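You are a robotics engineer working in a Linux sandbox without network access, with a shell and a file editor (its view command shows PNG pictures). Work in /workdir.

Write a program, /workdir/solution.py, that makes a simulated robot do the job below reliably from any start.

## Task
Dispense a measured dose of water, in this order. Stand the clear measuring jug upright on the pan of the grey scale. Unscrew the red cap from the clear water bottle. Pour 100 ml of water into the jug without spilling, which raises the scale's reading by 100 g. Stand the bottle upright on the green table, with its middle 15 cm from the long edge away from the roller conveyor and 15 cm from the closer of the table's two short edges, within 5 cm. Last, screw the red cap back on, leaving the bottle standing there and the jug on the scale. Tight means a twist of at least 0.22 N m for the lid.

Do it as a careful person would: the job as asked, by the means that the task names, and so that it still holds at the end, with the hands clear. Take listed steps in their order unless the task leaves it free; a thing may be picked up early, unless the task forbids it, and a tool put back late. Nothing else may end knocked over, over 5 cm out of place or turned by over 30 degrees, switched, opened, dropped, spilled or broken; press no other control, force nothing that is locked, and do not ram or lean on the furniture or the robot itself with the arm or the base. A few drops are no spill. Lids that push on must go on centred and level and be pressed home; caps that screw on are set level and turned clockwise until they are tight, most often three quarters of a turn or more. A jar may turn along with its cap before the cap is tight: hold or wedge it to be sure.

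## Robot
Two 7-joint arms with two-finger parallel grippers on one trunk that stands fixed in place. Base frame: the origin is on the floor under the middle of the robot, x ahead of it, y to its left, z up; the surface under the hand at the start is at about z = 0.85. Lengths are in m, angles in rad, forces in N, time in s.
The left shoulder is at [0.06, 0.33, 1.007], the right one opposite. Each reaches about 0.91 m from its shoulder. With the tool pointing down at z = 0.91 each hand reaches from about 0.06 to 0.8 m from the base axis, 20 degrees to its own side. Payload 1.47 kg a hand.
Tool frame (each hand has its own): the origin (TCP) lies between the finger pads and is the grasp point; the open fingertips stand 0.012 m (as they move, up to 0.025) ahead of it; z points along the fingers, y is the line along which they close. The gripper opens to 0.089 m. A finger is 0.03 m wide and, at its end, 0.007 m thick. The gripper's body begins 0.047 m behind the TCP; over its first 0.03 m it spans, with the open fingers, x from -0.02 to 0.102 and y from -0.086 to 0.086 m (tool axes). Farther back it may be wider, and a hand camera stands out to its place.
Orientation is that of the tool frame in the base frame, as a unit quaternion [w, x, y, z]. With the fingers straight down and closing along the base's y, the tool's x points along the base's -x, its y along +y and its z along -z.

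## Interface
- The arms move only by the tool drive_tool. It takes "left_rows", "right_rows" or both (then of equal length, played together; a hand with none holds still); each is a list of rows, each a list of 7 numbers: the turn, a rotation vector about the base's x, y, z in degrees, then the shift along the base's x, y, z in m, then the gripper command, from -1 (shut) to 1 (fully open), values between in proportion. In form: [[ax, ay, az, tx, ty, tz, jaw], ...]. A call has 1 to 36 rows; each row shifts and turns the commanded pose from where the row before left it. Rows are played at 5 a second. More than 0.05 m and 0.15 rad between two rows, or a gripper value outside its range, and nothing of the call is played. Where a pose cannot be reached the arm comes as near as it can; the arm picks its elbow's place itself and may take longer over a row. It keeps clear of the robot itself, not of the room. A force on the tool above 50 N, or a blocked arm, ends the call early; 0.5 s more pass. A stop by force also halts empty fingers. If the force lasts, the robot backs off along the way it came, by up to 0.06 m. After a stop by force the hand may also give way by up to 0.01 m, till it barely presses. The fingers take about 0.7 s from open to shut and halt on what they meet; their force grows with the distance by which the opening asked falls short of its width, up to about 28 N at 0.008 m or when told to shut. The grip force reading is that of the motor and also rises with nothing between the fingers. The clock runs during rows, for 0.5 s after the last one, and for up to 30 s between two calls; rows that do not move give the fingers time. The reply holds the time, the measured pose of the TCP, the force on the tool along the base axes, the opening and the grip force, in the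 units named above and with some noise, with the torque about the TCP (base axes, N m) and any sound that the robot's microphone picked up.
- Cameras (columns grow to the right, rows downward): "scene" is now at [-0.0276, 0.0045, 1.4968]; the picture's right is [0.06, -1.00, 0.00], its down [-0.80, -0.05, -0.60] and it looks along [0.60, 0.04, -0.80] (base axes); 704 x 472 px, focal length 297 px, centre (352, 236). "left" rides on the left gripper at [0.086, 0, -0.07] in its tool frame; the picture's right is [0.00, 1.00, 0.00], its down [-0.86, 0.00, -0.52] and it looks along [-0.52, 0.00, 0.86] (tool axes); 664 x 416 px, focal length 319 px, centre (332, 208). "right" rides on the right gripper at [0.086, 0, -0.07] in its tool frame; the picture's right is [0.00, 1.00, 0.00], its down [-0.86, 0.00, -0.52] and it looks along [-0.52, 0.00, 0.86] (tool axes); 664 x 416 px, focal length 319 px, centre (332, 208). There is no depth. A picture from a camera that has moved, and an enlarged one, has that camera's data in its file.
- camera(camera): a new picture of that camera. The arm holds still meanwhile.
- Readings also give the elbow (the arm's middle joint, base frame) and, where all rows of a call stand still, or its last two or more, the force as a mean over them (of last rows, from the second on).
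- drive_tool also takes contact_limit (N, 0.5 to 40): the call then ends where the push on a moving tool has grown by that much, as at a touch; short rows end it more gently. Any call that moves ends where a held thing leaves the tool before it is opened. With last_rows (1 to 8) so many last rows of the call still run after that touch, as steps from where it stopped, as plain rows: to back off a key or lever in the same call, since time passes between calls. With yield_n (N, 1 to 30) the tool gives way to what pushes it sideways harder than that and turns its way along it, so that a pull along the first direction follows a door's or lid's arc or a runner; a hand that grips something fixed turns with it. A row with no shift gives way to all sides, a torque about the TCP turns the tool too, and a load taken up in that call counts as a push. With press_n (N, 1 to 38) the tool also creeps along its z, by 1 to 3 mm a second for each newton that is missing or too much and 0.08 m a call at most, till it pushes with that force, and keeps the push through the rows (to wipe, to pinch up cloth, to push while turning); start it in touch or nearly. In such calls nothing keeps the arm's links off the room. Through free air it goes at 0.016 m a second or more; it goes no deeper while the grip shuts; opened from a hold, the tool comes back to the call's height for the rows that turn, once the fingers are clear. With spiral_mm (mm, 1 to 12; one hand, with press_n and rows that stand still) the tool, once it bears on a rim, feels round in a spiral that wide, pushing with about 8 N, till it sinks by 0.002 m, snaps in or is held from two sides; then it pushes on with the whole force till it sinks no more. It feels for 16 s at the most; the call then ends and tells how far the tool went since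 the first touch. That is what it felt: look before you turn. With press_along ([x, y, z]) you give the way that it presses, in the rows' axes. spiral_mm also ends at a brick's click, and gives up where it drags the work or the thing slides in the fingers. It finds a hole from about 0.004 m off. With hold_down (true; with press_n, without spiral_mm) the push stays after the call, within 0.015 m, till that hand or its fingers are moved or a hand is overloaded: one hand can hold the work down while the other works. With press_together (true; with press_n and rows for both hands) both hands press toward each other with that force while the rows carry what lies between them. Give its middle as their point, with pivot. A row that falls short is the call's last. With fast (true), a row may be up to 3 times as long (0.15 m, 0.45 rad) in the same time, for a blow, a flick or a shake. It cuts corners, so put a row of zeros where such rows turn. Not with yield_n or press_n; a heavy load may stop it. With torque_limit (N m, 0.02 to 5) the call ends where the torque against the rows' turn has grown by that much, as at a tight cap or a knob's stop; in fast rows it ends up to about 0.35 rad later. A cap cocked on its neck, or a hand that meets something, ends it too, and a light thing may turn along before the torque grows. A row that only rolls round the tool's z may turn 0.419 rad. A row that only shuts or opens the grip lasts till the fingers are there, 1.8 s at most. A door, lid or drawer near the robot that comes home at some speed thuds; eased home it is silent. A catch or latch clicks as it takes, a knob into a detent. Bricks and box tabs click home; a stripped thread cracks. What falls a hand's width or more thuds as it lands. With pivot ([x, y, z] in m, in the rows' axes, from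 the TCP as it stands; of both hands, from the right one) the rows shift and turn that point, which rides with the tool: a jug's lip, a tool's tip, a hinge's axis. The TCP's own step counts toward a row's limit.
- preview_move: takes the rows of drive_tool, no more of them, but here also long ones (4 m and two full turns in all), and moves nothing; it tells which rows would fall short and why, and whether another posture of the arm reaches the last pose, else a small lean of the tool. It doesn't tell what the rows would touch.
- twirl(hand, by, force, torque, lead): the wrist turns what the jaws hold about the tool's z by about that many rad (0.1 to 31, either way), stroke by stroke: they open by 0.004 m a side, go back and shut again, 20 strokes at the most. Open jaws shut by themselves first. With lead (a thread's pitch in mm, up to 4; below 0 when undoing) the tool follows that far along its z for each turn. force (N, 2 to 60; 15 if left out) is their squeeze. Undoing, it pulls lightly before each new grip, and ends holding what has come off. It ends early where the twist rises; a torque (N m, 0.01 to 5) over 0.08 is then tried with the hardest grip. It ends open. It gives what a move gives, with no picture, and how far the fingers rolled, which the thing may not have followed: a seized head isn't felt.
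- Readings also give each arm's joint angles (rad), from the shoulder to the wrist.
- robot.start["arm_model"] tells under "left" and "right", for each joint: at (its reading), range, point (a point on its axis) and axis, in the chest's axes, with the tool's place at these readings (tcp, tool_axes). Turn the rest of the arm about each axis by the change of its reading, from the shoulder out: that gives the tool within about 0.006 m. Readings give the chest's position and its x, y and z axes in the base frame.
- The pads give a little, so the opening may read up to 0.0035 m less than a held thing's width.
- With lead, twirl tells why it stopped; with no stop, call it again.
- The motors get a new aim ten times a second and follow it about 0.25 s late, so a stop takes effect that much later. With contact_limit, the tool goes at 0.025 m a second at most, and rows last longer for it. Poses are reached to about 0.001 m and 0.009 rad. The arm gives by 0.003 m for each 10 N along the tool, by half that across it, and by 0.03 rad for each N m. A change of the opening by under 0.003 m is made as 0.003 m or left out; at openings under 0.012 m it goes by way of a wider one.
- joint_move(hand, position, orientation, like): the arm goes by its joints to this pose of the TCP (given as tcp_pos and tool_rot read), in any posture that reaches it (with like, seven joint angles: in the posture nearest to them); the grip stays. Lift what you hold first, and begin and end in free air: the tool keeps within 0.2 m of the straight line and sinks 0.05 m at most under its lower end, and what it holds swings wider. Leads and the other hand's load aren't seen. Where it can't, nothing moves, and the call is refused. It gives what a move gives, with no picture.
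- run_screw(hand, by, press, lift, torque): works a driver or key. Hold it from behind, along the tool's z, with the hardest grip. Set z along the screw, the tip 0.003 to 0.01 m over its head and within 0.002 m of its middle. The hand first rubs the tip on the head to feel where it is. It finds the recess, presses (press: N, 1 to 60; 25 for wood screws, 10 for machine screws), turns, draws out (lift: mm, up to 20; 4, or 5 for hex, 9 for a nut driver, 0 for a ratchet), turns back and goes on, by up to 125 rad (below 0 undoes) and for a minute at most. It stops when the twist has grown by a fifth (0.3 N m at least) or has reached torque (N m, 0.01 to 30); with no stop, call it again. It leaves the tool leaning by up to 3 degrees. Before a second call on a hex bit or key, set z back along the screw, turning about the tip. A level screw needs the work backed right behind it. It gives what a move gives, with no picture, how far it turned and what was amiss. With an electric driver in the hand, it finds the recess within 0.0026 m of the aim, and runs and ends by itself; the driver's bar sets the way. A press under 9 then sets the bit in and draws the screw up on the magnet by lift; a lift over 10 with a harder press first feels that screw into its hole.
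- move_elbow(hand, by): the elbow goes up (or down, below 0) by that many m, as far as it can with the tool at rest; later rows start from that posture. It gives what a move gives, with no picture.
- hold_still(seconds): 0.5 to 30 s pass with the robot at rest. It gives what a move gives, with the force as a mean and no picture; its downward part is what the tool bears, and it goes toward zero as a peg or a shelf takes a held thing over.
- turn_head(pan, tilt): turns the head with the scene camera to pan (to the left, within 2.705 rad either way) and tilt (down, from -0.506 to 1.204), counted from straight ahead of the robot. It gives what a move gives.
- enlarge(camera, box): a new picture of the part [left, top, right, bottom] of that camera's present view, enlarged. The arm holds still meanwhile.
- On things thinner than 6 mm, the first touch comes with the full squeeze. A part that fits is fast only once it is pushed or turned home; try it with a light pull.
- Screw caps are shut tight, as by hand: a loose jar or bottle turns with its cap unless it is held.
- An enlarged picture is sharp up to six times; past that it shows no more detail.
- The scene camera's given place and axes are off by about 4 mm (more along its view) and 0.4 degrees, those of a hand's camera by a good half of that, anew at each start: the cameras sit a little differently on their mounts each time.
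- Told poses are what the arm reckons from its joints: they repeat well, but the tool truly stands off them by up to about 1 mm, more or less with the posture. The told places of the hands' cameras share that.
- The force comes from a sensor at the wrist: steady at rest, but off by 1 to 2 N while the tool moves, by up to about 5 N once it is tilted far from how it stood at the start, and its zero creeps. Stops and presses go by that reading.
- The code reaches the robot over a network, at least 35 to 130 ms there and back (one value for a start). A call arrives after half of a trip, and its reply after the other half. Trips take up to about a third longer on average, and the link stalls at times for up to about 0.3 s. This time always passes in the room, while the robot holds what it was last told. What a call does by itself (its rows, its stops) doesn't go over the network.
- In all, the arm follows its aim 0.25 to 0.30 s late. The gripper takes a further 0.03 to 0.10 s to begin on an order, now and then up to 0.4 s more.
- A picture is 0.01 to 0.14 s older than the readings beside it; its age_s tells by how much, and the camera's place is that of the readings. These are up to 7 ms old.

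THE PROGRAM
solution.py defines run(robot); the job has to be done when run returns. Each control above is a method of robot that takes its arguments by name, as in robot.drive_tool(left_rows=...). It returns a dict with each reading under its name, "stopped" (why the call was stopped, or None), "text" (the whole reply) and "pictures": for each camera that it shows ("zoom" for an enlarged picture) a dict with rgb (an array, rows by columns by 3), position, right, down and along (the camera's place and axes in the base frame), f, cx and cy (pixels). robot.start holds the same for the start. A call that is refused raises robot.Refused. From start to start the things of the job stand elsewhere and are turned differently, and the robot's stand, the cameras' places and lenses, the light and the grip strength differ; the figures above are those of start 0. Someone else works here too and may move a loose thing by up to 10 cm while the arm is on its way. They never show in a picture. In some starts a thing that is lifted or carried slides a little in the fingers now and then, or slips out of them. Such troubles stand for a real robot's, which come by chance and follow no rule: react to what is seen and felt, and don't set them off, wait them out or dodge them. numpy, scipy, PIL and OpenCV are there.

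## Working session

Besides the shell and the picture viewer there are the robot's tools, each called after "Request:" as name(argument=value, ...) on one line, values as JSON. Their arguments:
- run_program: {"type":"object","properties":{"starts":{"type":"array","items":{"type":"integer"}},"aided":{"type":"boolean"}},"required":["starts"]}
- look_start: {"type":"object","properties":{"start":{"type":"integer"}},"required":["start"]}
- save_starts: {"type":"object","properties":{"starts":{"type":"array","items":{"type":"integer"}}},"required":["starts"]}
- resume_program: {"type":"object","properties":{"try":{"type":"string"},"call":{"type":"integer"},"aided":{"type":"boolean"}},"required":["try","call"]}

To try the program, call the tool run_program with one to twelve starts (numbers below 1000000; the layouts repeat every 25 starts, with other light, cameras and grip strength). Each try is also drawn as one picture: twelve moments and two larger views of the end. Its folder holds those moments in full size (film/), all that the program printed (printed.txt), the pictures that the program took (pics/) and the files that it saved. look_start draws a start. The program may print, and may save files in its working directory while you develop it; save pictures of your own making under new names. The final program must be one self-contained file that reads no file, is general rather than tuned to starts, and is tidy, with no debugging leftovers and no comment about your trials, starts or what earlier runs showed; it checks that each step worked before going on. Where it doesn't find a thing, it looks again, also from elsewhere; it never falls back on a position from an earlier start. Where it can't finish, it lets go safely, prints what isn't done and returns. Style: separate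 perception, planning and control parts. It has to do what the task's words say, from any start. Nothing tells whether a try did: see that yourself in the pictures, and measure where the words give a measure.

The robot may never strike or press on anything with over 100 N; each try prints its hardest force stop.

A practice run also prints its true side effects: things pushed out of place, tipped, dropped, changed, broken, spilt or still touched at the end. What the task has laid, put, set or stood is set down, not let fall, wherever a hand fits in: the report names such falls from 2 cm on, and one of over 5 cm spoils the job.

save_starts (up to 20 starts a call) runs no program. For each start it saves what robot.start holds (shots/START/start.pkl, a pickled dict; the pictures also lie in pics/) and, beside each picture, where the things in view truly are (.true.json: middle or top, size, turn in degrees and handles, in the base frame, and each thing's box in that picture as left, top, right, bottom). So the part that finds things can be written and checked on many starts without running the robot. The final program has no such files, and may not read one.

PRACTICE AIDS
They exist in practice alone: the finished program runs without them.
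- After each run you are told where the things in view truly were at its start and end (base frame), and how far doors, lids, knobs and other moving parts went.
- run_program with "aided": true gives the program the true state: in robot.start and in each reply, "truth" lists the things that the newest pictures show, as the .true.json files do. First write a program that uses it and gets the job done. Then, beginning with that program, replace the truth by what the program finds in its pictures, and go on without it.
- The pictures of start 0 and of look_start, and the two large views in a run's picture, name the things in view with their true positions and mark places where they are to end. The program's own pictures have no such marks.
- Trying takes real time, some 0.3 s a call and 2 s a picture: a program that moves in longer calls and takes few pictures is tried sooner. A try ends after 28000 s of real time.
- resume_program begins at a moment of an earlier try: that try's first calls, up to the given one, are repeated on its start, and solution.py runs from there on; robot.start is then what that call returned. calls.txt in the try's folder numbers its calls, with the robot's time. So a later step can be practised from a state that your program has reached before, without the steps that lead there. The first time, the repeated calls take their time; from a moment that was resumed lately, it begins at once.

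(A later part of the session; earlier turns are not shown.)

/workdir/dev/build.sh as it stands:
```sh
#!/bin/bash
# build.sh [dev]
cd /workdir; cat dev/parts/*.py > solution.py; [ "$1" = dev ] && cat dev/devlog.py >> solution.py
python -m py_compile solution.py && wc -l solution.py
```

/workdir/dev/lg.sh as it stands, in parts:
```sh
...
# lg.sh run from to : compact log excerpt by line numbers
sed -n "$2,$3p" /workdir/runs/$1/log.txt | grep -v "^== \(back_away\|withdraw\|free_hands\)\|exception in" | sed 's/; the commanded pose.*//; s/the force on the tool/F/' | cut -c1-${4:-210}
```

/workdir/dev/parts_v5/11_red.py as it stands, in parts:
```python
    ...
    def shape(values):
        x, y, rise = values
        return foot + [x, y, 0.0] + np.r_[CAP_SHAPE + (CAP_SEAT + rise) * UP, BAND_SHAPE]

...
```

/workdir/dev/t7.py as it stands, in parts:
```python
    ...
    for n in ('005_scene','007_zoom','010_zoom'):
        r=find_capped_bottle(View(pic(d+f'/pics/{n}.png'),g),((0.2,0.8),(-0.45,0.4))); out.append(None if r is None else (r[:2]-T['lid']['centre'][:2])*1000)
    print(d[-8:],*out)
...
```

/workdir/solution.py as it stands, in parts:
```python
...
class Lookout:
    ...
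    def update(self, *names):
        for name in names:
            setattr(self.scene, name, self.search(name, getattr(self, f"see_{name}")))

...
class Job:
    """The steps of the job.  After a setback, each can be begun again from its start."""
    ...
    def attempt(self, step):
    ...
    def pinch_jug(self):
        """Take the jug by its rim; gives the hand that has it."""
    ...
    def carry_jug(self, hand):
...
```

Request:
run_program(starts=[500,501,502,503,504,505,506,507,508,509,510,511])

```text
start 500: the program ran to its end; ended at 502 s after 321 calls; force stops 0; side effects: none; picture: runs/038_start500/film.png
truly, at the start (base frame, m): measuring jug middle [0.284, 0.101, 0.922], turned 89.0 degrees; kitchen scale pan top [0.6, -0.048, 0.868], turned 180.0 degrees; deionised water bottle middle [0.43, -0.115, 0.971], turned 109.0 degrees; deburring table top [0.4, 0.08, 0.85], turned -180.0 degrees; lid middle [0.43, -0.115, 1.085], turned 109.0 degrees; kitchen scale tare button middle [0.545, 0.056, 0.869], slid to -0.0 (shut 0.0, open 0.002)
truly, at the end (base frame, m): measuring jug middle [0.613, -0.033, 0.94], turned 35.0 degrees; kitchen scale pan top [0.6, -0.048, 0.868], turned 180.0 degrees; deionised water bottle middle [0.391, -0.241, 0.971], turned 101.0 degrees; deburring table top [0.4, 0.08, 0.85], turned -180.0 degrees; lid middle [0.391, -0.241, 1.086], turned -4.0 degrees; silver tube sample middle [0.441, 0.348, 0.87], turned -83.0 degrees; silver tube sample middle [0.48, 0.443, 0.87], turned -92.0 degrees
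truly, parts that move: kitchen scale tare button slides from 0 (shut) to 2 (open) mm: -0 at the start, -0 to -0 on the way, -0 at the end; abrasive disc turns from 0 (shut) to 360 (open) degrees: 0 at the start, 0 to 0 on the way, 0 at the end
Poured 100 g.
All steps are done.

start 501: the program ran to its end; ended at 497 s after 312 calls; force stops 0; side effects: none; picture: runs/038_start501/film.png
truly, at the start (base frame, m): measuring jug middle [0.405, 0.214, 0.922], turned -88.0 degrees; kitchen scale pan top [0.65, 0.052, 0.868], turned 180.0 degrees; deionised water bottle middle [0.386, -0.193, 0.971], turned 4.0 degrees; deburring table top [0.45, 0.18, 0.85], turned 180.0 degrees; lid middle [0.386, -0.193, 1.085], turned 4.0 degrees
truly, at the end (base frame, m): measuring jug middle [0.657, 0.047, 0.94], turned -33.0 degrees; kitchen scale pan top [0.65, 0.052, 0.868], turned 180.0 degrees; deionised water bottle middle [0.435, -0.149, 0.971], turned 10.0 degrees; deburring table top [0.45, 0.18, 0.85], turned 180.0 degrees; lid middle [0.435, -0.149, 1.086], turned -101.0 degrees
truly, parts that move: kitchen scale tare button slides from 0 (shut) to 2 (open) mm: -0 at the start, -0 to -0 on the way, -0 at the end; abrasive disc turns from 0 (shut) to 360 (open) degrees: 0 at the start, 0 to 0 on the way, 0 at the end; deburrer switch turns from 0 (shut) to 60 (open) degrees: 0 at the start, 0 to 0 on the way, 0 at the end
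Poured 99 g.
All steps are done.

start 502: the program ran to its end; ended at 490 s after 322 calls; force stops 0; side effects: none; picture: runs/038_start502/film.png
truly, at the start (base frame, m): measuring jug middle [0.405, 0.158, 0.922], turned 120.0 degrees; kitchen scale pan top [0.65, -0.048, 0.868], turned 180.0 degrees; deionised water bottle middle [0.457, -0.281, 0.971], turned 160.0 degrees; deburring table top [0.45, 0.08, 0.85], turned 180.0 degrees; lid middle [0.457, -0.281, 1.085], turned 160.0 degrees
truly, at the end (base frame, m): measuring jug middle [0.624, -0.044, 0.94], turned 148.0 degrees; kitchen scale pan top [0.65, -0.048, 0.868], turned 180.0 degrees; deionised water bottle middle [0.433, -0.249, 0.971], turned 161.0 degrees; deburring table top [0.45, 0.08, 0.85], turned 180.0 degrees; lid middle [0.433, -0.249, 1.086], turned 47.0 degrees
truly, parts that move: kitchen scale tare button slides from 0 (shut) to 2 (open) mm: -0 at the start, -0 to -0 on the way, -0 at the end; abrasive disc turns from 0 (shut) to 360 (open) degrees: 0 at the start, 0 to 0 on the way, 0 at the end; deburrer switch turns from 0 (shut) to 60 (open) degrees: 0 at the start, 0 to 0 on the way, 0 at the end
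Poured 100 g.
All steps are done.

start 503: the program ran to its end; ended at 233 s after 141 calls; force stops 0; side effects: none; picture: runs/038_start503/film.png
truly, at the start (base frame, m): measuring jug middle [0.497, 0.176, 0.898], turned 137.0 degrees; kitchen scale pan top [0.65, 0.002, 0.868], turned 180.0 degrees; deionised water bottle middle [0.441, -0.013, 0.971], turned -136.0 degrees; deburring table top [0.45, 0.13, 0.85], turned 180.0 degrees; lid middle [0.441, -0.013, 1.085], turned -136.0 degrees; kitchen scale tare button middle [0.595, 0.106, 0.869], slid to -0.0 (shut 0.0, open 0.002); silver tube sample middle [0.491, 0.398, 0.87], turned -83.0 degrees
truly, at the end (base frame, m): measuring jug middle [0.542, 0.15, 0.933], turned -122.0 degrees; kitchen scale pan top [0.65, 0.002, 0.868], turned 180.0 degrees; deionised water bottle middle [0.396, -0.254, 0.971], turned -158.0 degrees; deburring table top [0.45, 0.13, 0.85], turned 180.0 degrees; lid middle [0.396, -0.254, 1.085], turned -158.0 degrees
truly, parts that move: kitchen scale tare button slides from 0 (shut) to 2 (open) mm: -0 at the start, -0 to -0 on the way, -0 at the end; abrasive disc turns from 0 (shut) to 360 (open) degrees: 0 at the start, 0 to 0 on the way, 0 at the end; deburrer switch turns from 0 (shut) to 60 (open) degrees: 0 at the start, 0 to 0 on the way, 0 at the end
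Trying again: the bottle stood in the jug's way.
Stopped: no hand can reach the jug's rim. Not done: stand the jug on the scale; unscrew the cap; pour the water; stand the bottle in its place; screw the cap on; clear the hands.

start 504: the program ran to its end; ended at 518 s after 330 calls; force stops 0; side effects: none; picture: runs/038_start504/film.png
truly, at the start (base frame, m): measuring jug middle [0.423, 0.158, 0.922], turned -60.0 degrees; kitchen scale pan top [0.7, 0.002, 0.868], turned 180.0 degrees; deionised water bottle middle [0.491, -0.1, 0.971], turned 99.0 degrees; deburring table top [0.5, 0.13, 0.85], turned 180.0 degrees; lid middle [0.491, -0.1, 1.085], turned 99.0 degrees
truly, at the end (base frame, m): measuring jug middle [0.709, -0.01, 0.94], turned -43.0 degrees; kitchen scale pan top [0.7, 0.002, 0.868], turned 180.0 degrees; deionised water bottle middle [0.488, -0.202, 0.971], turned 84.0 degrees; deburring table top [0.5, 0.13, 0.85], turned 180.0 degrees; lid middle [0.488, -0.202, 1.086], turned -4.0 degrees
truly, parts that move: kitchen scale tare button slides from 0 (shut) to 2 (open) mm: -0 at the start, -0 to -0 on the way, -0 at the end; abrasive disc turns from 0 (shut) to 360 (open) degrees: 0 at the start, 0 to 0 on the way, 0 at the end; deburrer switch turns from 0 (shut) to 60 (open) degrees: 0 at the start, 0 to 0 on the way, 0 at the end
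Poured 99 g.
All steps are done.

start 505: the program ran to its end; ended at 486 s after 308 calls; force stops 0; side effects: none; picture: runs/038_start505/film.png
truly, at the start (base frame, m): measuring jug middle [0.38, 0.174, 0.922], turned 24.0 degrees; kitchen scale pan top [0.65, 0.002, 0.868], turned 180.0 degrees; deionised water bottle middle [0.458, -0.206, 0.971], turned 74.0 degrees; deburring table top [0.45, 0.13, 0.85], turned 180.0 degrees; lid middle [0.458, -0.206, 1.085], turned 74.0 degrees; kitchen scale tare button middle [0.595, 0.106, 0.869], slid to -0.0 (shut 0.0, open 0.002); kitchen scale middle [0.65, 0.02, 0.859], turned 180.0 degrees
truly, at the end (base frame, m): measuring jug middle [0.665, -0.003, 0.94], turned 27.0 degrees; kitchen scale pan top [0.65, 0.002, 0.868], turned 180.0 degrees; deionised water bottle middle [0.441, -0.202, 0.971], turned 74.0 degrees; deburring table top [0.45, 0.13, 0.85], turned 180.0 degrees; lid middle [0.441, -0.202, 1.086], turned -33.0 degrees
truly, parts that move: kitchen scale tare button slides from 0 (shut) to 2 (open) mm: -0 at the start, -0 to -0 on the way, -0 at the end; abrasive disc turns from 0 (shut) to 360 (open) degrees: 0 at the start, 0 to 0 on the way, 0 at the end
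Poured 99 g.
All steps are done.

start 506: the program ran to its end; ended at 461 s after 298 calls; force stops 0; side effects: none; picture: runs/038_start506/film.png
truly, at the start (base frame, m): measuring jug middle [0.451, 0.164, 0.922], turned -12.0 degrees; kitchen scale pan top [0.65, 0.052, 0.868], turned 180.0 degrees; deionised water bottle middle [0.48, -0.088, 0.971], turned -25.0 degrees; deburring table top [0.45, 0.18, 0.85], turned 180.0 degrees; lid middle [0.48, -0.088, 1.085], turned -25.0 degrees; kitchen scale tare button middle [0.595, 0.156, 0.869], slid to -0.0 (shut 0.0, open 0.002)
truly, at the end (base frame, m): measuring jug middle [0.655, 0.059, 0.94], turned -17.0 degrees; kitchen scale pan top [0.65, 0.052, 0.868], turned 180.0 degrees; deionised water bottle middle [0.435, -0.143, 0.971], turned -36.0 degrees; deburring table top [0.45, 0.18, 0.85], turned 180.0 degrees; lid middle [0.435, -0.143, 1.086], turned -132.0 degrees
truly, parts that move: kitchen scale tare button slides from 0 (shut) to 2 (open) mm: -0 at the start, -0 to -0 on the way, -0 at the end; abrasive disc turns from 0 (shut) to 360 (open) degrees: 0 at the start, 0 to 0 on the way, 0 at the end
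Poured 99 g.
All steps are done.

start 507: the program ran to its end; ended at 548 s after 339 calls; force stops 0; side effects: none; picture: runs/038_start507/film.png
truly, at the start (base frame, m): measuring jug middle [0.582, 0.245, 0.922], turned -95.0 degrees; kitchen scale pan top [0.65, 0.002, 0.868], turned 180.0 degrees; deionised water bottle middle [0.474, -0.086, 0.971], turned 178.0 degrees; deburring table top [0.45, 0.13, 0.85], turned 180.0 degrees; lid middle [0.474, -0.086, 1.085], turned 178.0 degrees
truly, at the end (base frame, m): measuring jug middle [0.66, -0.003, 0.94], turned -47.0 degrees; kitchen scale pan top [0.65, 0.002, 0.868], turned 180.0 degrees; deionised water bottle middle [0.443, -0.196, 0.971], turned 171.0 degrees; deburring table top [0.45, 0.13, 0.85], turned 180.0 degrees; lid middle [0.443, -0.196, 1.086], turned 71.0 degrees
truly, parts that move: kitchen scale tare button slides from 0 (shut) to 2 (open) mm: -0 at the start, -0 to -0 on the way, -0 at the end; abrasive disc turns from 0 (shut) to 360 (open) degrees: 0 at the start, 0 to 0 on the way, 0 at the end; deburrer switch turns from 0 (shut) to 60 (open) degrees: 0 at the start, 0 to 0 on the way, 0 at the end
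Trying again: the jug has been moved.
Poured 99 g.
All steps are done.

start 508: the program ran to its end; ended at 475 s after 307 calls; force stops 0; side effects: none; picture: runs/038_start508/film.png
truly, at the start (base frame, m): measuring jug middle [0.385, 0.075, 0.922], turned 89.0 degrees; kitchen scale pan top [0.6, 0.002, 0.868], turned 180.0 degrees; deionised water bottle middle [0.449, -0.227, 0.971], turned 60.0 degrees; deburring table top [0.4, 0.13, 0.85], turned -180.0 degrees; lid middle [0.449, -0.227, 1.085], turned 60.0 degrees; kitchen scale tare button middle [0.545, 0.106, 0.869], slid to -0.0 (shut 0.0, open 0.002); kitchen scale middle [0.6, 0.02, 0.859], turned 180.0 degrees
truly, at the end (base frame, m): measuring jug middle [0.601, 0.009, 0.94], turned 37.0 degrees; kitchen scale pan top [0.6, 0.002, 0.868], turned 180.0 degrees; deionised water bottle middle [0.374, -0.202, 0.971], turned 46.0 degrees; deburring table top [0.4, 0.13, 0.85], turned -180.0 degrees; lid middle [0.374, -0.202, 1.086], turned -64.0 degrees; silver tube sample middle [0.441, 0.398, 0.87], turned -83.0 degrees; silver tube sample middle [0.48, 0.493, 0.87], turned -92.0 degrees
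truly, parts that move: kitchen scale tare button slides from 0 (shut) to 2 (open) mm: -0 at the start, -0 to -0 on the way, -0 at the end; abrasive disc turns from 0 (shut) to 360 (open) degrees: 0 at the start, 0 to 0 on the way, 0 at the end; deburrer switch turns from 0 (shut) to 60 (open) degrees: 0 at the start, 0 to 0 on the way, 0 at the end
Poured 100 g.
All steps are done.

start 509: the program ran to its end; ended at 500 s after 321 calls; force stops 0; side effects: none; picture: runs/038_start509/film.png
truly, at the start (base frame, m): measuring jug middle [0.414, 0.248, 0.922], turned -140.0 degrees; kitchen scale pan top [0.65, 0.002, 0.868], turned 180.0 degrees; deionised water bottle middle [0.452, 0.013, 0.971], turned 45.0 degrees; deburring table top [0.45, 0.13, 0.85], turned 180.0 degrees; lid middle [0.452, 0.013, 1.085], turned 45.0 degrees
truly, at the end (base frame, m): measuring jug middle [0.635, 0.001, 0.94], turned 180.0 degrees; kitchen scale pan top [0.65, 0.002, 0.868], turned 180.0 degrees; deionised water bottle middle [0.441, -0.207, 0.971], turned 24.0 degrees; deburring table top [0.45, 0.13, 0.85], turned 180.0 degrees; lid middle [0.441, -0.207, 1.086], turned -70.0 degrees
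truly, parts that move: kitchen scale tare button slides from 0 (shut) to 2 (open) mm: -0 at the start, -0 to -0 on the way, -0 at the end; abrasive disc turns from 0 (shut) to 360 (open) degrees: 0 at the start, 0 to 0 on the way, 0 at the end; deburrer switch turns from 0 (shut) to 60 (open) degrees: 0 at the start, 0 to 0 on the way, 0 at the end
Poured 99 g.
All steps are done.

start 510: the program ran to its end; ended at 492 s after 302 calls; force stops 0; side effects: none; picture: runs/038_start510/film.png
truly, at the start (base frame, m): measuring jug middle [0.523, 0.226, 0.922], turned 4.0 degrees; kitchen scale pan top [0.7, -0.048, 0.868], turned 180.0 degrees; deionised water bottle middle [0.494, -0.309, 0.971], turned -81.0 degrees; deburring table top [0.5, 0.08, 0.85], turned -180.0 degrees; lid middle [0.494, -0.309, 1.085], turned -81.0 degrees; kitchen scale tare button middle [0.645, 0.056, 0.869], slid to -0.0 (shut 0.0, open 0.002)
truly, at the end (base frame, m): measuring jug middle [0.711, -0.044, 0.94], turned 14.0 degrees; kitchen scale pan top [0.7, -0.048, 0.868], turned 180.0 degrees; deionised water bottle middle [0.489, -0.251, 0.971], turned -79.0 degrees; deburring table top [0.5, 0.08, 0.85], turned -180.0 degrees; lid middle [0.489, -0.251, 1.086], turned 170.0 degrees
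truly, parts that move: kitchen scale tare button slides from 0 (shut) to 2 (open) mm: -0 at the start, -0 to -0 on the way, -0 at the end; deburrer switch turns from 0 (shut) to 60 (open) degrees: 0 at the start, 0 to 0 on the way, 0 at the end; abrasive disc turns from 0 (shut) to 360 (open) degrees: 0 at the start, 0 to 0 on the way, 0 at the end
Poured 99 g.
All steps are done.

start 511: the program ran to its end; ended at 583 s after 350 calls; force stops 0; side effects: none; picture: runs/038_start511/film.png
truly, at the start (base frame, m): measuring jug middle [0.398, 0.229, 0.922], turned -55.0 degrees; kitchen scale pan top [0.65, 0.052, 0.868], turned 180.0 degrees; deionised water bottle middle [0.433, -0.089, 0.971], turned 61.0 degrees; deburring table top [0.45, 0.18, 0.85], turned -180.0 degrees; lid middle [0.433, -0.089, 1.085], turned 60.0 degrees; kitchen scale tare button middle [0.595, 0.156, 0.869], slid to -0.0 (shut 0.0, open 0.002)
truly, at the end (base frame, m): measuring jug middle [0.669, 0.042, 0.94], turned -44.0 degrees; kitchen scale pan top [0.65, 0.052, 0.868], turned 180.0 degrees; deionised water bottle middle [0.451, -0.163, 0.971], turned 53.0 degrees; deburring table top [0.45, 0.18, 0.85], turned -180.0 degrees; lid middle [0.451, -0.163, 1.086], turned -46.0 degrees
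truly, parts that move: kitchen scale tare button slides from 0 (shut) to 2 (open) mm: -0 at the start, -0 to -0 on the way, -0 at the end; abrasive disc turns from 0 (shut) to 360 (open) degrees: 0 at the start, 0 to 0 on the way, 0 at the end; deburrer switch turns from 0 (shut) to 60 (open) degrees: 0 at the start, 0 to 0 on the way, 0 at the end
Trying again: the bottle doesn't hang on the left hand.
Poured 99 g.
All steps are done.
```

View /workdir/runs/038_start503/film.png

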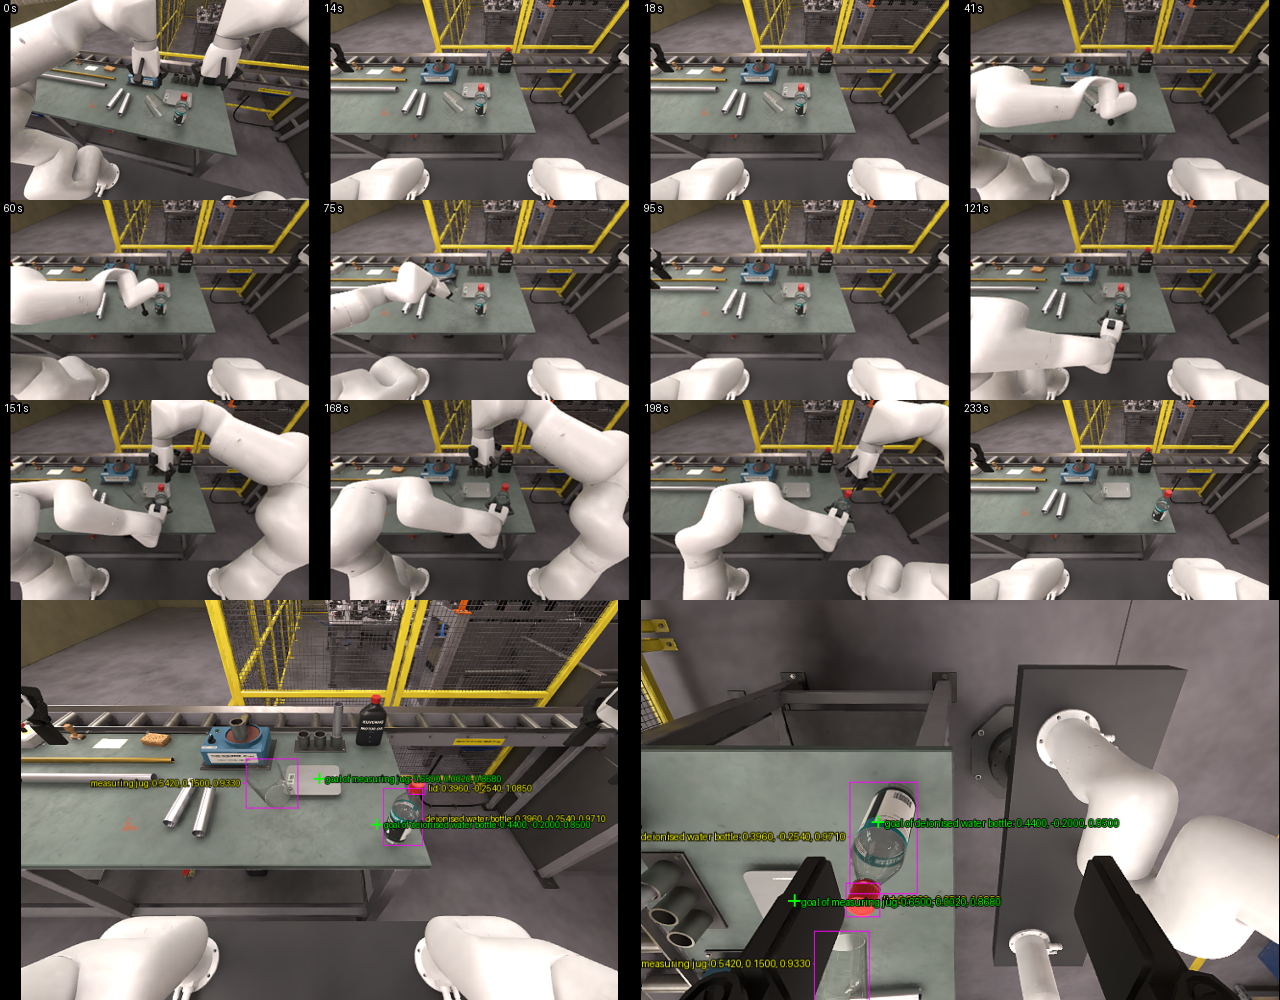

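```bash
cd /workdir/runs/038_start503; ls; ls pics | grep png | tr '\n' ' '; cut -c1-170 calls.txt | head -90
```

```text
calls.txt
film
film.png
pics
printed.txt
solution.py
000_left.png 000_right.png 000_scene.png 008_scene.png 009_scene.png 010_scene.png 011_zoom.png 012_scene.png 013_zoom.png 014_zoom.png 015_zoom.png 020_zoom.png 024_left.png 030_left.png 031_zoom.png 056_zoom.png 064_zoom.png 065_zoom.png 066_zoom.png 067_zoom.png 068_zoom.png 070_zoom.png 076_zoom.png 077_scene.png 080_zoom.png 085_zoom.png 089_zoom.png 091_zoom.png 093_zoom.png 096_zoom.png 101_zoom.png 105_zoom.png 136_zoom.png 140_zoom.png 142_zoom.png 147_zoom.png 151_zoom.png 162_zoom.png 163_zoom.png 164_zoom.png 1 5.0 s joint_move
2 6.1 s hold_still
3 11.2 s joint_move
4 12.3 s hold_still
5 13.5 s turn_head
6 13.6 s camera
7 13.7 s camera
8 13.9 s camera
9 17.3 s enlarge
10 17.8 s camera
11 17.9 s enlarge
12 20.2 s enlarge
13 21.8 s enlarge
14 28.6 s joint_move
15 29.7 s hold_still
16 31.4 s drive_tool
17 31.5 s enlarge
18 40.7 s drive_tool
19 41.8 s hold_still
20 41.9 s camera
21 44.0 s drive_tool
22 48.3 s drive_tool
23 49.9 s hold_still
24 51.7 s drive_tool
25 51.8 s camera
26 52.0 s enlarge
27 54.5 s drive_tool
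28 56.1 s hold_still
29 57.2 s hold_still
30 58.6 s drive_tool
31 59.8 s hold_still
32 61.2 s drive_tool
33 62.3 s hold_still
34 63.8 s drive_tool
35 64.9 s hold_still
36 66.4 s drive_tool
37 67.5 s hold_still
38 69.1 s drive_tool
39 70.2 s hold_still
40 71.7 s drive_tool
41 72.8 s hold_still
42 74.2 s drive_tool
43 75.3 s hold_still
44 77.0 s drive_tool
45 78.1 s hold_still
46 78.2 s enlarge
47 81.6 s drive_tool
48 83.3 s drive_tool
49 85.7 s drive_tool
50 88.7 s joint_move
51 89.7 s hold_still
52 89.8 s enlarge
53 90.3 s enlarge
54 90.8 s enlarge
55 93.1 s enlarge
56 95.3 s enlarge
57 99.5 s enlarge
58 103.5 s joint_move
59 104.6 s hold_still
60 106.2 s drive_tool
61 107.7 s drive_tool
62 107.8 s enlarge
63 107.9 s camera
64 120.6 s drive_tool
65 120.7 s enlarge
66 122.5 s joint_move
67 123.6 s hold_still
68 124.6 s drive_tool
69 125.7 s hold_still
70 125.8 s enlarge
71 131.3 s drive_tool
72 132.4 s hold_still
73 132.5 s enlarge
74 135.2 s drive_tool
75 135.3 s enlarge
76 137.4 s drive_tool
77 137.5 s enlarge
78 139.6 s drive_tool
79 139.7 s enlarge
80 141.3 s hold_still
81 143.2 s drive_tool
82 144.0 s drive_tool
83 145.1 s hold_still
84 145.2 s enlarge
85 150.7 s drive_tool
86 151.8 s hold_still
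87 151.9 s enlarge
88 153.0 s drive_tool
89 154.6 s drive_tool
90 156.2 s hold_still
```

```bash
cd /workdir/runs/038_start503; python - <<'E'
import cv2,numpy as np
names="014_zoom 015_zoom 024_left 030_left 031_zoom 056_zoom 064_zoom 065_zoom 070_zoom".split()
ims=[]
for n in names:
    im=cv2.imread(f'pics/{n}.png'); s=440/max(im.shape[:2]); im=cv2.resize(im,None,fx=s,fy=s,interpolation=cv2.INTER_AREA)
    c=np.zeros((440,440,3),np.uint8); c[:im.shape[0],:im.shape[1]]=im; cv2.putText(c,n,(4,16),0,0.5,(0,255,255),1); ims.append(c)
cv2.imwrite('/tmp/m.png',np.vstack([np.hstack(ims[i:i+3]) for i in (0,3,6)]))
E
```

```text
(no output)
```

View /tmp/m.png

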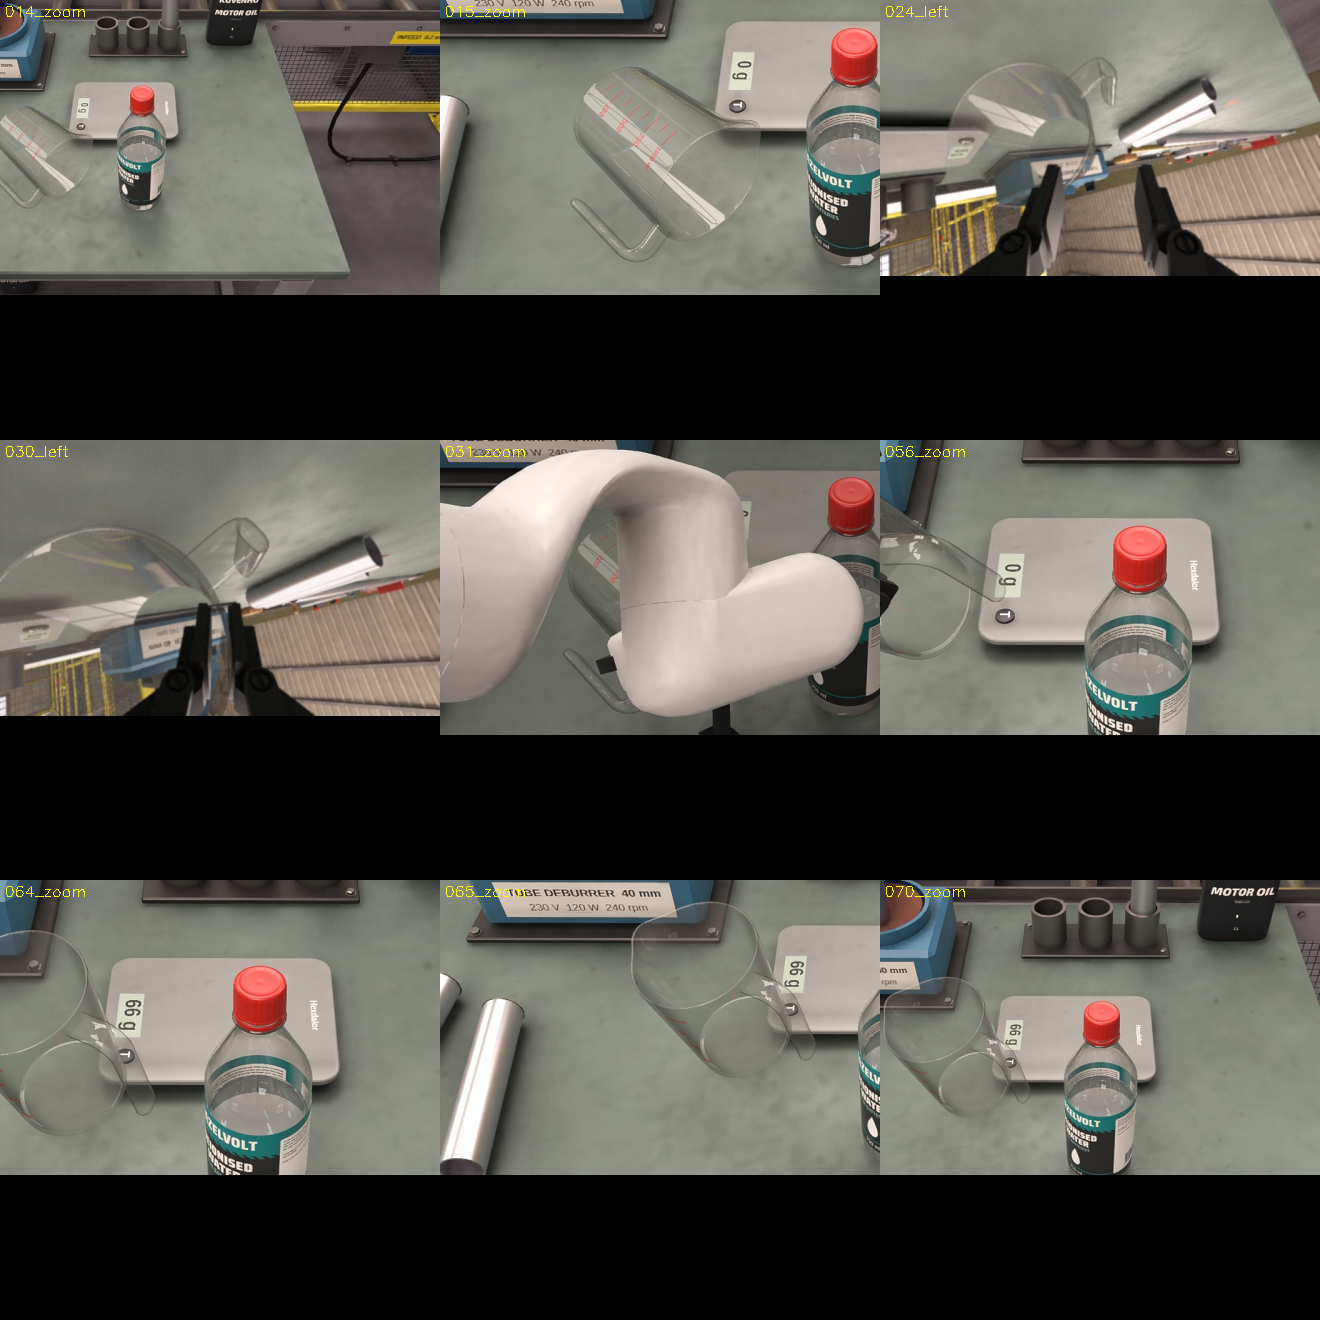

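```bash
cd /workdir; cat > dev/hook_stopjug.py <<'E'

def run(robot):
    job = Job(robot)
    job.attempt(job.survey)
    hand = job.pinch_jug()
    job.carry_jug(hand)
    job.lookout.update("scale", "jug")
E
dev/build.sh dev; cat dev/hook_stopjug.py >> solution.py
```

```text
2278 solution.py
```

Request:
run_program(starts=[503], aided=true)

```text
start 503: the program ran to its end; ended at 92 s after 53 calls; force stops 0; side effects: none; picture: runs/039_start503/film.png
truly, at the start (base frame, m): measuring jug middle [0.497, 0.176, 0.898], turned 137.0 degrees; kitchen scale pan top [0.65, 0.002, 0.868], turned 180.0 degrees; deionised water bottle middle [0.441, -0.013, 0.971], turned -136.0 degrees; deburring table top [0.45, 0.13, 0.85], turned 180.0 degrees; lid middle [0.441, -0.013, 1.085], turned -136.0 degrees; kitchen scale tare button middle [0.595, 0.106, 0.869], slid to -0.0 (shut 0.0, open 0.002); silver tube sample middle [0.491, 0.398, 0.87], turned -83.0 degrees
truly, at the end (base frame, m): measuring jug middle [0.511, 0.205, 0.922], turned -96.0 degrees; deionised water bottle middle [0.441, -0.013, 0.971], turned -136.0 degrees; deburring table top [0.45, 0.13, 0.85], turned 180.0 degrees
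truly, parts that move: kitchen scale tare button slides from 0 (shut) to 2 (open) mm: -0 at the start, -0 to -0 on the way, -0 at the end; abrasive disc turns from 0 (shut) to 360 (open) degrees: 0 at the start, 0 to 0 on the way, 0 at the end; deburrer switch turns from 0 (shut) to 60 (open) degrees: 0 at the start, 0 to 0 on the way, 0 at the end
```

```bash
cd /workdir; d=$(ls runs | tail -1); echo $d; grep -v "REST\|hold_still" runs/$d/log.txt | sed 's/; the commanded pose.*//; s/the force on the tool/F/' | cut -c1-230 | sed -n 12,110p
```

```text
039_start503
8 t=None camera camera=scene
    find_scale -> S(P([0.6465 0.0257 0.85  ] z[0. 0. 1.] yaw -91 tilt 0) q=0.70)
9 t=None enlarge camera=scene box=[303, 173, 386, 255]
    find_scale -> S(P([0.6456 0.0267 0.85  ] z[0. 0. 1.] yaw 90 tilt 0) q=0.77)
10 t=None camera camera=scene
    find_bottle -> [ 0.4369 -0.0068  0.85  ]
11 t=None enlarge camera=scene box=[187, 144, 371, 327]
    find_upright_jug -> S(P([ 0.5493 -0.0096  0.85  ] z[0. 0. 1.] yaw -164 tilt 0) q=0.32)
    find_lying_jug -> S(P([0.5536 0.2258 0.8985] z[-0.71 -0.7   0.07] yaw 137 tilt 86) q=0.68)
12 t=None enlarge camera=scene box=[312, 144, 496, 327]
    find_upright_jug -> S(P([ 0.5245 -0.0163  0.85  ] z[0. 0. 1.] yaw -43 tilt 0) q=0.30)
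    find_lying_jug -> S(P([ 0.7566 -0.2076  0.8985] z[ 0.99 -0.12  0.07] yaw 81 tilt 86) q=0.29)
13 t=None enlarge camera=scene box=[244, 188, 340, 284]
    find_lying_jug -> S(P([0.5532 0.2267 0.8985] z[-0.7  -0.71  0.07] yaw 138 tilt 86) q=0.76)
== pinch_jug
14 t=29.9 joint_move hand=left | [0.3834, 0.1183, 1.1998] q[0.7, -0.2, 0.3, 1.7, -0.7, 1.9, -1.7] F[-0.1, 0.3, 0.3] T[-0.04, 0.0, -0.03] w0.0888
16 t=32.6 drive_tool left_rows=3 | [0.3835, 0.1183, 1.1998] q[0.7, -0.2, 0.3, 1.7, -0.7, 1.9, -1.6] F[-0.1, 0.3, 0.1] T[-0.03, -0.01, -0.03] w0.042
17 t=None enlarge camera=scene box=[294, 147, 416, 269]
    find_bottle -> [ 0.4366 -0.0073  0.85  ]
18 t=42.0 drive_tool left_rows=22 contact_limit=4.0 | [0.3837, 0.1182, 0.984] q[0.7, -0.1, 0.3, 2.2, -0.7, 1.4, -1.3] F[0.1, 0.2, 0.3] T[-0.04, 0.03, 0.01] w0.042
20 t=None camera camera=left
    find_lying_jug -> S(P([0.5639 0.225  0.8985] z[-0.71 -0.7   0.07] yaw 137 tilt 86) q=0.50)
21 t=45.4 drive_tool left_rows=3 contact_limit=4.0 | [0.3939, 0.1172, 0.9844] q[0.7, -0.1, 0.3, 2.2, -0.7, 1.4, -1.3] F[0.1, 0.0, 0.2] T[-0.01, 0.02, 0.01] w0.042
22 t=49.7 drive_tool left_rows=18 contact_limit=4.0 | [0.4313, 0.1709, 0.9228] q[0.6, -0.1, 0.2, 2.4, -0.9, 1.2, -1.3] F[0.0, 0.2, 0.0] T[-0.01, 0.0, -0.01] w0.042
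24 t=53.1 drive_tool left_rows=4 | [0.4315, 0.1709, 0.9239] q[0.6, -0.1, 0.2, 2.4, -0.9, 1.2, -1.3] F[0.2, -0.1, 2.3] T[-0.12, -0.16, -0.02] w0.0095
      truth jug [0.494, 0.179, 0.898] 136.0 86  INHAND [-0.0259 -0.0392  0.0493]
25 t=None camera camera=left
26 t=None enlarge camera=scene box=[246, 185, 341, 281]
    refit_pinched_jug -> S(P([0.5643 0.2414 0.8985] z[-0.67 -0.74  0.07] yaw 140 tilt 86) q=0.24)
== pinch_jug -> <<run_path>.Hand object at 0x7f41e3f7e900>
== carry_jug
27 t=56.0 drive_tool left_rows=6 | [0.4307, 0.1714, 0.9643] q[0.6, -0.1, 0.2, 2.3, -0.8, 1.3, -1.3] F[-0.1, 0.1, -1.8] T[0.01, 0.08, -0.01] w0.0095
      truth jug [0.493, 0.18, 0.939] 136.0 86  INHAND [-0.0264 -0.0387  0.049 ]
30 t=60.1 drive_tool left_rows=4 contact_limit=3.0 | [0.4196, 0.1679, 0.9768] q[0.6, -0.2, 0.2, 2.3, -0.7, 1.2, -1.3] F[0.0, 0.3, -1.5] T[-0.05, 0.12, -0.02] w0.0095
      truth jug [0.481, 0.182, 0.951] 152.0 78  INHAND [-0.0265 -0.0389  0.0491]
      truth jug [0.481, 0.182, 0.95] 151.0 78  INHAND [-0.0261 -0.0389  0.0499]
32 t=62.7 drive_tool left_rows=4 contact_limit=3.0 | [0.4099, 0.1643, 0.99] q[0.6, -0.3, 0.1, 2.3, -0.5, 1.2, -1.2] F[-0.1, 0.2, -1.7] T[-0.04, 0.1, -0.01] w0.0095
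      truth jug [0.469, 0.184, 0.962] 170.0 69  INHAND [-0.0262 -0.0388  0.0497]
      truth jug [0.469, 0.183, 0.962] 170.0 69  INHAND [-0.0257 -0.0394  0.0495]
34 t=65.3 drive_tool left_rows=4 contact_limit=3.0 | [0.4021, 0.1617, 0.9997] q[0.6, -0.4, 0.1, 2.4, -0.4, 1.1, -1.1] F[0.0, 0.2, -1.6] T[-0.07, 0.1, -0.02] w0.0095
      truth jug [0.458, 0.185, 0.969] -169.0 59  INHAND [-0.0258 -0.0388  0.0494]
      truth jug [0.458, 0.185, 0.969] -169.0 58  INHAND [-0.0258 -0.0388  0.0494]
36 t=67.9 drive_tool left_rows=4 contact_limit=3.0 | [0.3952, 0.1607, 1.0062] q[0.6, -0.5, 0.0, 2.4, -0.3, 1.0, -1.0] F[0.0, -0.3, -1.5] T[-0.01, 0.08, -0.01] w0.0092
      truth jug [0.447, 0.187, 0.971] -148.0 47  INHAND [-0.0254 -0.0382  0.0501]
      truth jug [0.447, 0.187, 0.971] -149.0 47  INHAND [-0.0252 -0.0381  0.0498]
38 t=70.6 drive_tool left_rows=4 contact_limit=3.0 | [0.4138, 0.1632, 1.0152] q[0.5, -0.5, -0.0, 2.5, -0.1, 0.9, -0.9] F[-0.2, 0.2, -1.6] T[-0.05, 0.05, 0.01] w0.0092
      truth jug [0.462, 0.19, 0.976] -131.0 36  INHAND [-0.025  -0.0382  0.0499]
      truth jug [0.463, 0.19, 0.976] -131.0 36  INHAND [-0.0253 -0.0388  0.0503]
40 t=73.2 drive_tool left_rows=4 contact_limit=3.0 | [0.4335, 0.1674, 1.0217] q[0.5, -0.5, -0.1, 2.5, -0.0, 0.8, -0.8] F[-0.4, 0.1, -1.6] T[-0.05, 0.06, 0.03] w0.0092
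      truth jug [0.478, 0.194, 0.978] -117.0 24  INHAND [-0.0248 -0.0383  0.0501]
42 t=75.8 drive_tool left_rows=4 contact_limit=3.0 | [0.4523, 0.1744, 1.0248] q[0.5, -0.6, -0.2, 2.6, 0.1, 0.6, -0.8] F[-0.3, 0.1, -1.4] T[-0.05, 0.05, 0.02] w0.0092
      truth jug [0.494, 0.199, 0.977] -105.0 12  INHAND [-0.025  -0.0382  0.0504]
      truth jug [0.494, 0.199, 0.976] -105.0 12  INHAND [-0.0252 -0.0382  0.0509]
44 t=78.4 drive_tool left_rows=4 contact_limit=3.0 | [0.4709, 0.1839, 1.0234] q[0.6, -0.6, -0.3, 2.7, 0.3, 0.4, -0.7] F[-0.3, 0.2, -1.9] T[-0.07, 0.0, 0.01] w0.0092
      truth jug [0.51, 0.206, 0.971] -94.0 2  INHAND [-0.0255 -0.0389  0.051 ]
      truth jug [0.51, 0.206, 0.972] -94.0 2  INHAND [-0.0252 -0.0387  0.0505]
46 t=None enlarge camera=scene box=[303, 173, 385, 256]
    find_scale -> S(P([0.6452 0.0265 0.85  ] z[0. 0. 1.] yaw 90 tilt 0) q=0.79)
== lower
47 t=83.5 drive_tool left_rows=14 contact_limit=3.0 | [0.4713, 0.1839, 0.976] q[0.7, -0.5, -0.4, 2.7, 0.3, 0.2, -0.8] F[-0.2, -0.6, 0.4] T[-0.01, 0.1, 0.02] w0.0087 {'stopped': "stopped in row 14 (left hand): F changed by as much 
      truth jug [0.511, 0.206, 0.924] -94.0 2  INHAND [-0.025  -0.0391  0.0511]
48 t=85.1 drive_tool left_rows=3 | [0.4713, 0.1841, 0.9761] q[0.7, -0.5, -0.4, 2.7, 0.3, 0.2, -0.8] F[-0.2, -0.1, 0.2] T[0.04, 0.0, 0.03] w0.0423
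      truth jug [0.511, 0.205, 0.922] -96.0 0 
== withdraw
== back_away
49 t=87.6 drive_tool left_rows=9 | [0.4407, 0.2083, 1.1918] q[0.4, -0.7, -0.2, 2.3, 0.2, 0.9, -0.6] F[-0.2, -0.2, 0.1] T[0.04, -0.01, 0.03] w0.0423
50 t=90.5 joint_move hand=left | [0.2803, 0.4606, 1.27] q[-0.0, -0.5, -0.3, 1.6, -0.1, 2.1, 1.2] F[-0.3, 0.0, -0.1] T[0.01, -0.03, 0.0] w0.0423
52 t=None enlarge camera=scene box=[303, 173, 385, 256]
    find_scale -> S(P([0.6456 0.0265 0.85  ] z[0. 0. 1.] yaw 90 tilt 0) q=0.79)
53 t=None enlarge camera=scene box=[226, 180, 323, 277]
    find_upright_jug -> S(P([0.5082 0.2277 0.85  ] z[0. 0. 1.] yaw -95 tilt 0) q=0.83)
```

```bash
cd /workdir; cat > solution.py <<'E'
def run(robot):
    print(robot.start.get("text", "")[:400])
    r = robot.enlarge(camera="scene", box=[230, 150, 380, 290])
    print([(x["name"], x.get("centre"), x.get("yaw"), x.get("tilt")) for x in r["truth"] if "jug" in x["name"]])
    r = robot.camera(camera="left")
E
```

```text
(no output)
```

Request:
resume_program(try="038_start503", call=46, aided=true)

```text
start 503: the program ran to its end; ended at 79 s after 2 calls; force stops 0; side effects: jug is still touched; picture: runs/040_start503/film.png
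truly, at the start (base frame, m): measuring jug middle [0.497, 0.176, 0.898], turned 137.0 degrees; kitchen scale pan top [0.65, 0.002, 0.868], turned 180.0 degrees; deionised water bottle middle [0.441, -0.013, 0.971], turned -136.0 degrees; deburring table top [0.45, 0.13, 0.85], turned 180.0 degrees; lid middle [0.441, -0.013, 1.085], turned -136.0 degrees; kitchen scale tare button middle [0.595, 0.106, 0.869], slid to -0.0 (shut 0.0, open 0.002); silver tube sample middle [0.491, 0.398, 0.87], turned -83.0 degrees
truly, at the end (base frame, m): measuring jug middle [0.535, 0.182, 0.975], turned -107.0 degrees; kitchen scale pan top [0.65, 0.002, 0.868], turned 180.0 degrees; deionised water bottle middle [0.441, -0.013, 0.971], turned -136.0 degrees; deburring table top [0.45, 0.13, 0.85], turned 180.0 degrees; lid middle [0.441, -0.013, 1.085], turned -136.0 degrees; kitchen scale tare button middle [0.595, 0.106, 0.869], slid to -0.0 (shut 0.0, open 0.002); silver tube sample middle [0.491, 0.398, 0.87], turned -83.0 degrees; kitchen scale middle [0.65, 0.02, 0.859], turned 180.0 degrees; silver tube sample middle [0.53, 0.493, 0.87], turned -92.0 degrees; abrasive disc middle [0.83, 0.315, 0.949], turned to 0.0 degrees (shut 0.0, open 360.0); deburrer switch middle [0.795, 0.44, 0.952], turned to 0.0 degrees (shut 0.0, open 60.0)
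truly, parts that move: kitchen scale tare button slides from 0 (shut) to 2 (open) mm: -0 at the start, -0 to -0 on the way, -0 at the end; abrasive disc turns from 0 (shut) to 360 (open) degrees: 0 at the start, 0 to 0 on the way, 0 at the end; deburrer switch turns from 0 (shut) to 60 (open) degrees: 0 at the start, 0 to 0 on the way, 0 at the end
5.69 times; it has an f, cx and cy of its own
[('measuring jug', [0.535, 0.182, 0.975], -107.0, 35)]
```

Request:
resume_program(try="038_start503", call=48, aided=true)

```text
start 503: the program ran to its end; ended at 83 s after 2 calls; force stops 0; side effects: jug is still touched; picture: runs/041_start503/film.png
truly, at the start (base frame, m): measuring jug middle [0.497, 0.176, 0.898], turned 137.0 degrees; kitchen scale pan top [0.65, 0.002, 0.868], turned 180.0 degrees; deionised water bottle middle [0.441, -0.013, 0.971], turned -136.0 degrees; deburring table top [0.45, 0.13, 0.85], turned 180.0 degrees; lid middle [0.441, -0.013, 1.085], turned -136.0 degrees; kitchen scale tare button middle [0.595, 0.106, 0.869], slid to -0.0 (shut 0.0, open 0.002); silver tube sample middle [0.491, 0.398, 0.87], turned -83.0 degrees
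truly, at the end (base frame, m): measuring jug middle [0.535, 0.155, 0.935], turned -121.0 degrees; deionised water bottle middle [0.441, -0.013, 0.971], turned -136.0 degrees; deburring table top [0.45, 0.13, 0.85], turned 180.0 degrees; kitchen scale tare button middle [0.595, 0.106, 0.869], slid to -0.0 (shut 0.0, open 0.002); lid middle [0.441, -0.013, 1.085], turned -136.0 degrees; silver tube sample middle [0.491, 0.398, 0.87], turned -83.0 degrees; kitchen scale middle [0.65, 0.02, 0.859], turned 180.0 degrees; abrasive disc middle [0.83, 0.315, 0.949], turned to 0.0 degrees (shut 0.0, open 360.0); deburrer switch middle [0.795, 0.44, 0.952], turned to 0.0 degrees (shut 0.0, open 60.0)
truly, parts that move: kitchen scale tare button slides from 0 (shut) to 2 (open) mm: -0 at the start, -0 to -0 on the way, -0 at the end; abrasive disc turns from 0 (shut) to 360 (open) degrees: 0 at the start, 0 to 0 on the way, 0 at the end; deburrer switch turns from 0 (shut) to 60 (open) degrees: 0 at the start, 0 to 0 on the way, 0 at the end
time_s: 83.1
left_tcp_pos: [0.4705, 0.1861, 0.9901]
left_tool_rot: [0.097, 0.865, -0.365, 0.33]
left_ft_force: [-0.2, -0.1, 0.4]
left_mean force: [-0.2, -0.01, 0.14]
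left_ft_torque: [0.02, -0.02, 0.01]
left_grip_width: 0.042
left_grip_force: 0.2
left_joint angles: [0.653, -0.52, -0.361, 2.719, 0.314, 0.274, -0.799]
left_elbow: [-0.011, 0.4069, 1.2862]
right_tcp_pos: [0.28, -0.4597, 1.2696]
right_t
[('measuring jug', [0.535, 0.155, 0.935], -121.0, 21)]
```

Request:
resume_program(try="038_start503", call=49, aided=true)

```text
start 503: the program ran to its end; ended at 86 s after 2 calls; force stops 0; side effects: none; picture: runs/042_start503/film.png
truly, at the start (base frame, m): measuring jug middle [0.497, 0.176, 0.898], turned 137.0 degrees; kitchen scale pan top [0.65, 0.002, 0.868], turned 180.0 degrees; deionised water bottle middle [0.441, -0.013, 0.971], turned -136.0 degrees; deburring table top [0.45, 0.13, 0.85], turned 180.0 degrees; lid middle [0.441, -0.013, 1.085], turned -136.0 degrees; kitchen scale tare button middle [0.595, 0.106, 0.869], slid to -0.0 (shut 0.0, open 0.002); silver tube sample middle [0.491, 0.398, 0.87], turned -83.0 degrees
truly, at the end (base frame, m): measuring jug middle [0.542, 0.151, 0.933], turned -122.0 degrees; kitchen scale pan top [0.65, 0.002, 0.868], turned 180.0 degrees; deionised water bottle middle [0.441, -0.013, 0.971], turned -136.0 degrees; deburring table top [0.45, 0.13, 0.85], turned 180.0 degrees; lid middle [0.441, -0.013, 1.085], turned -136.0 degrees; kitchen scale tare button middle [0.595, 0.106, 0.869], slid to -0.0 (shut 0.0, open 0.002); silver tube sample middle [0.491, 0.398, 0.87], turned -83.0 degrees; kitchen scale middle [0.65, 0.02, 0.859], turned 180.0 degrees; silver tube sample middle [0.53, 0.493, 0.87], turned -92.0 degrees
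truly, parts that move: kitchen scale tare button slides from 0 (shut) to 2 (open) mm: -0 at the start, -0 to -0 on the way, -0 at the end; abrasive disc turns from 0 (shut) to 360 (open) degrees: 0 at the start, 0 to 0 on the way, 0 at the end; deburrer switch turns from 0 (shut) to 60 (open) degrees: 0 at the start, 0 to 0 on the way, 0 at the end
time_s: 85.6
left_tcp_pos: [0.44, 0.2107, 1.1947]
left_tool_rot: [0.096, 0.866, -0.365, 0.329]
left_ft_force: [-0.2, 0.0, -0.1]
left_ft_torque: [0.0, -0.03, 0.01]
left_grip_width: 0.042
left_grip_force: 0.1
left_joint angles: [0.456, -0.724, -0.204, 2.278, 0.168, 0.937, -0.595]
left_elbow: [-0.075, 0.4081, 1.26]
right_tcp_pos: [0.28, -0.4597, 1.2699]
right_tool_rot: [0.001, 0.708, -0.707, 0.002]
r
[('measuring jug', [0.542, 0.151, 0.933], -122.0, 14)]
```

```bash
cd /workdir; cat > solution.py <<'E'
def run(robot):
    r = robot.hold_still(seconds=0.5)
    print({k: r[k] for k in r if k.startswith("left") and "joint" not in k and "elbow" not in k})
    r = robot.enlarge(camera="scene", box=[230, 150, 380, 290])
    r = robot.camera(camera="left")
    print([(x["name"], x.get("centre"), x.get("yaw"), x.get("tilt")) for x in r["truth"] if "jug" in x["name"]])
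E
cd runs/038_start503/film; ls
```

```text
00_0s.png
01_14s.png
02_18s.png
03_41s.png
04_60s.png
05_75s.png
06_95s.png
07_121s.png
08_151s.png
09_168s.png
10_198s.png
11_233s.png
```

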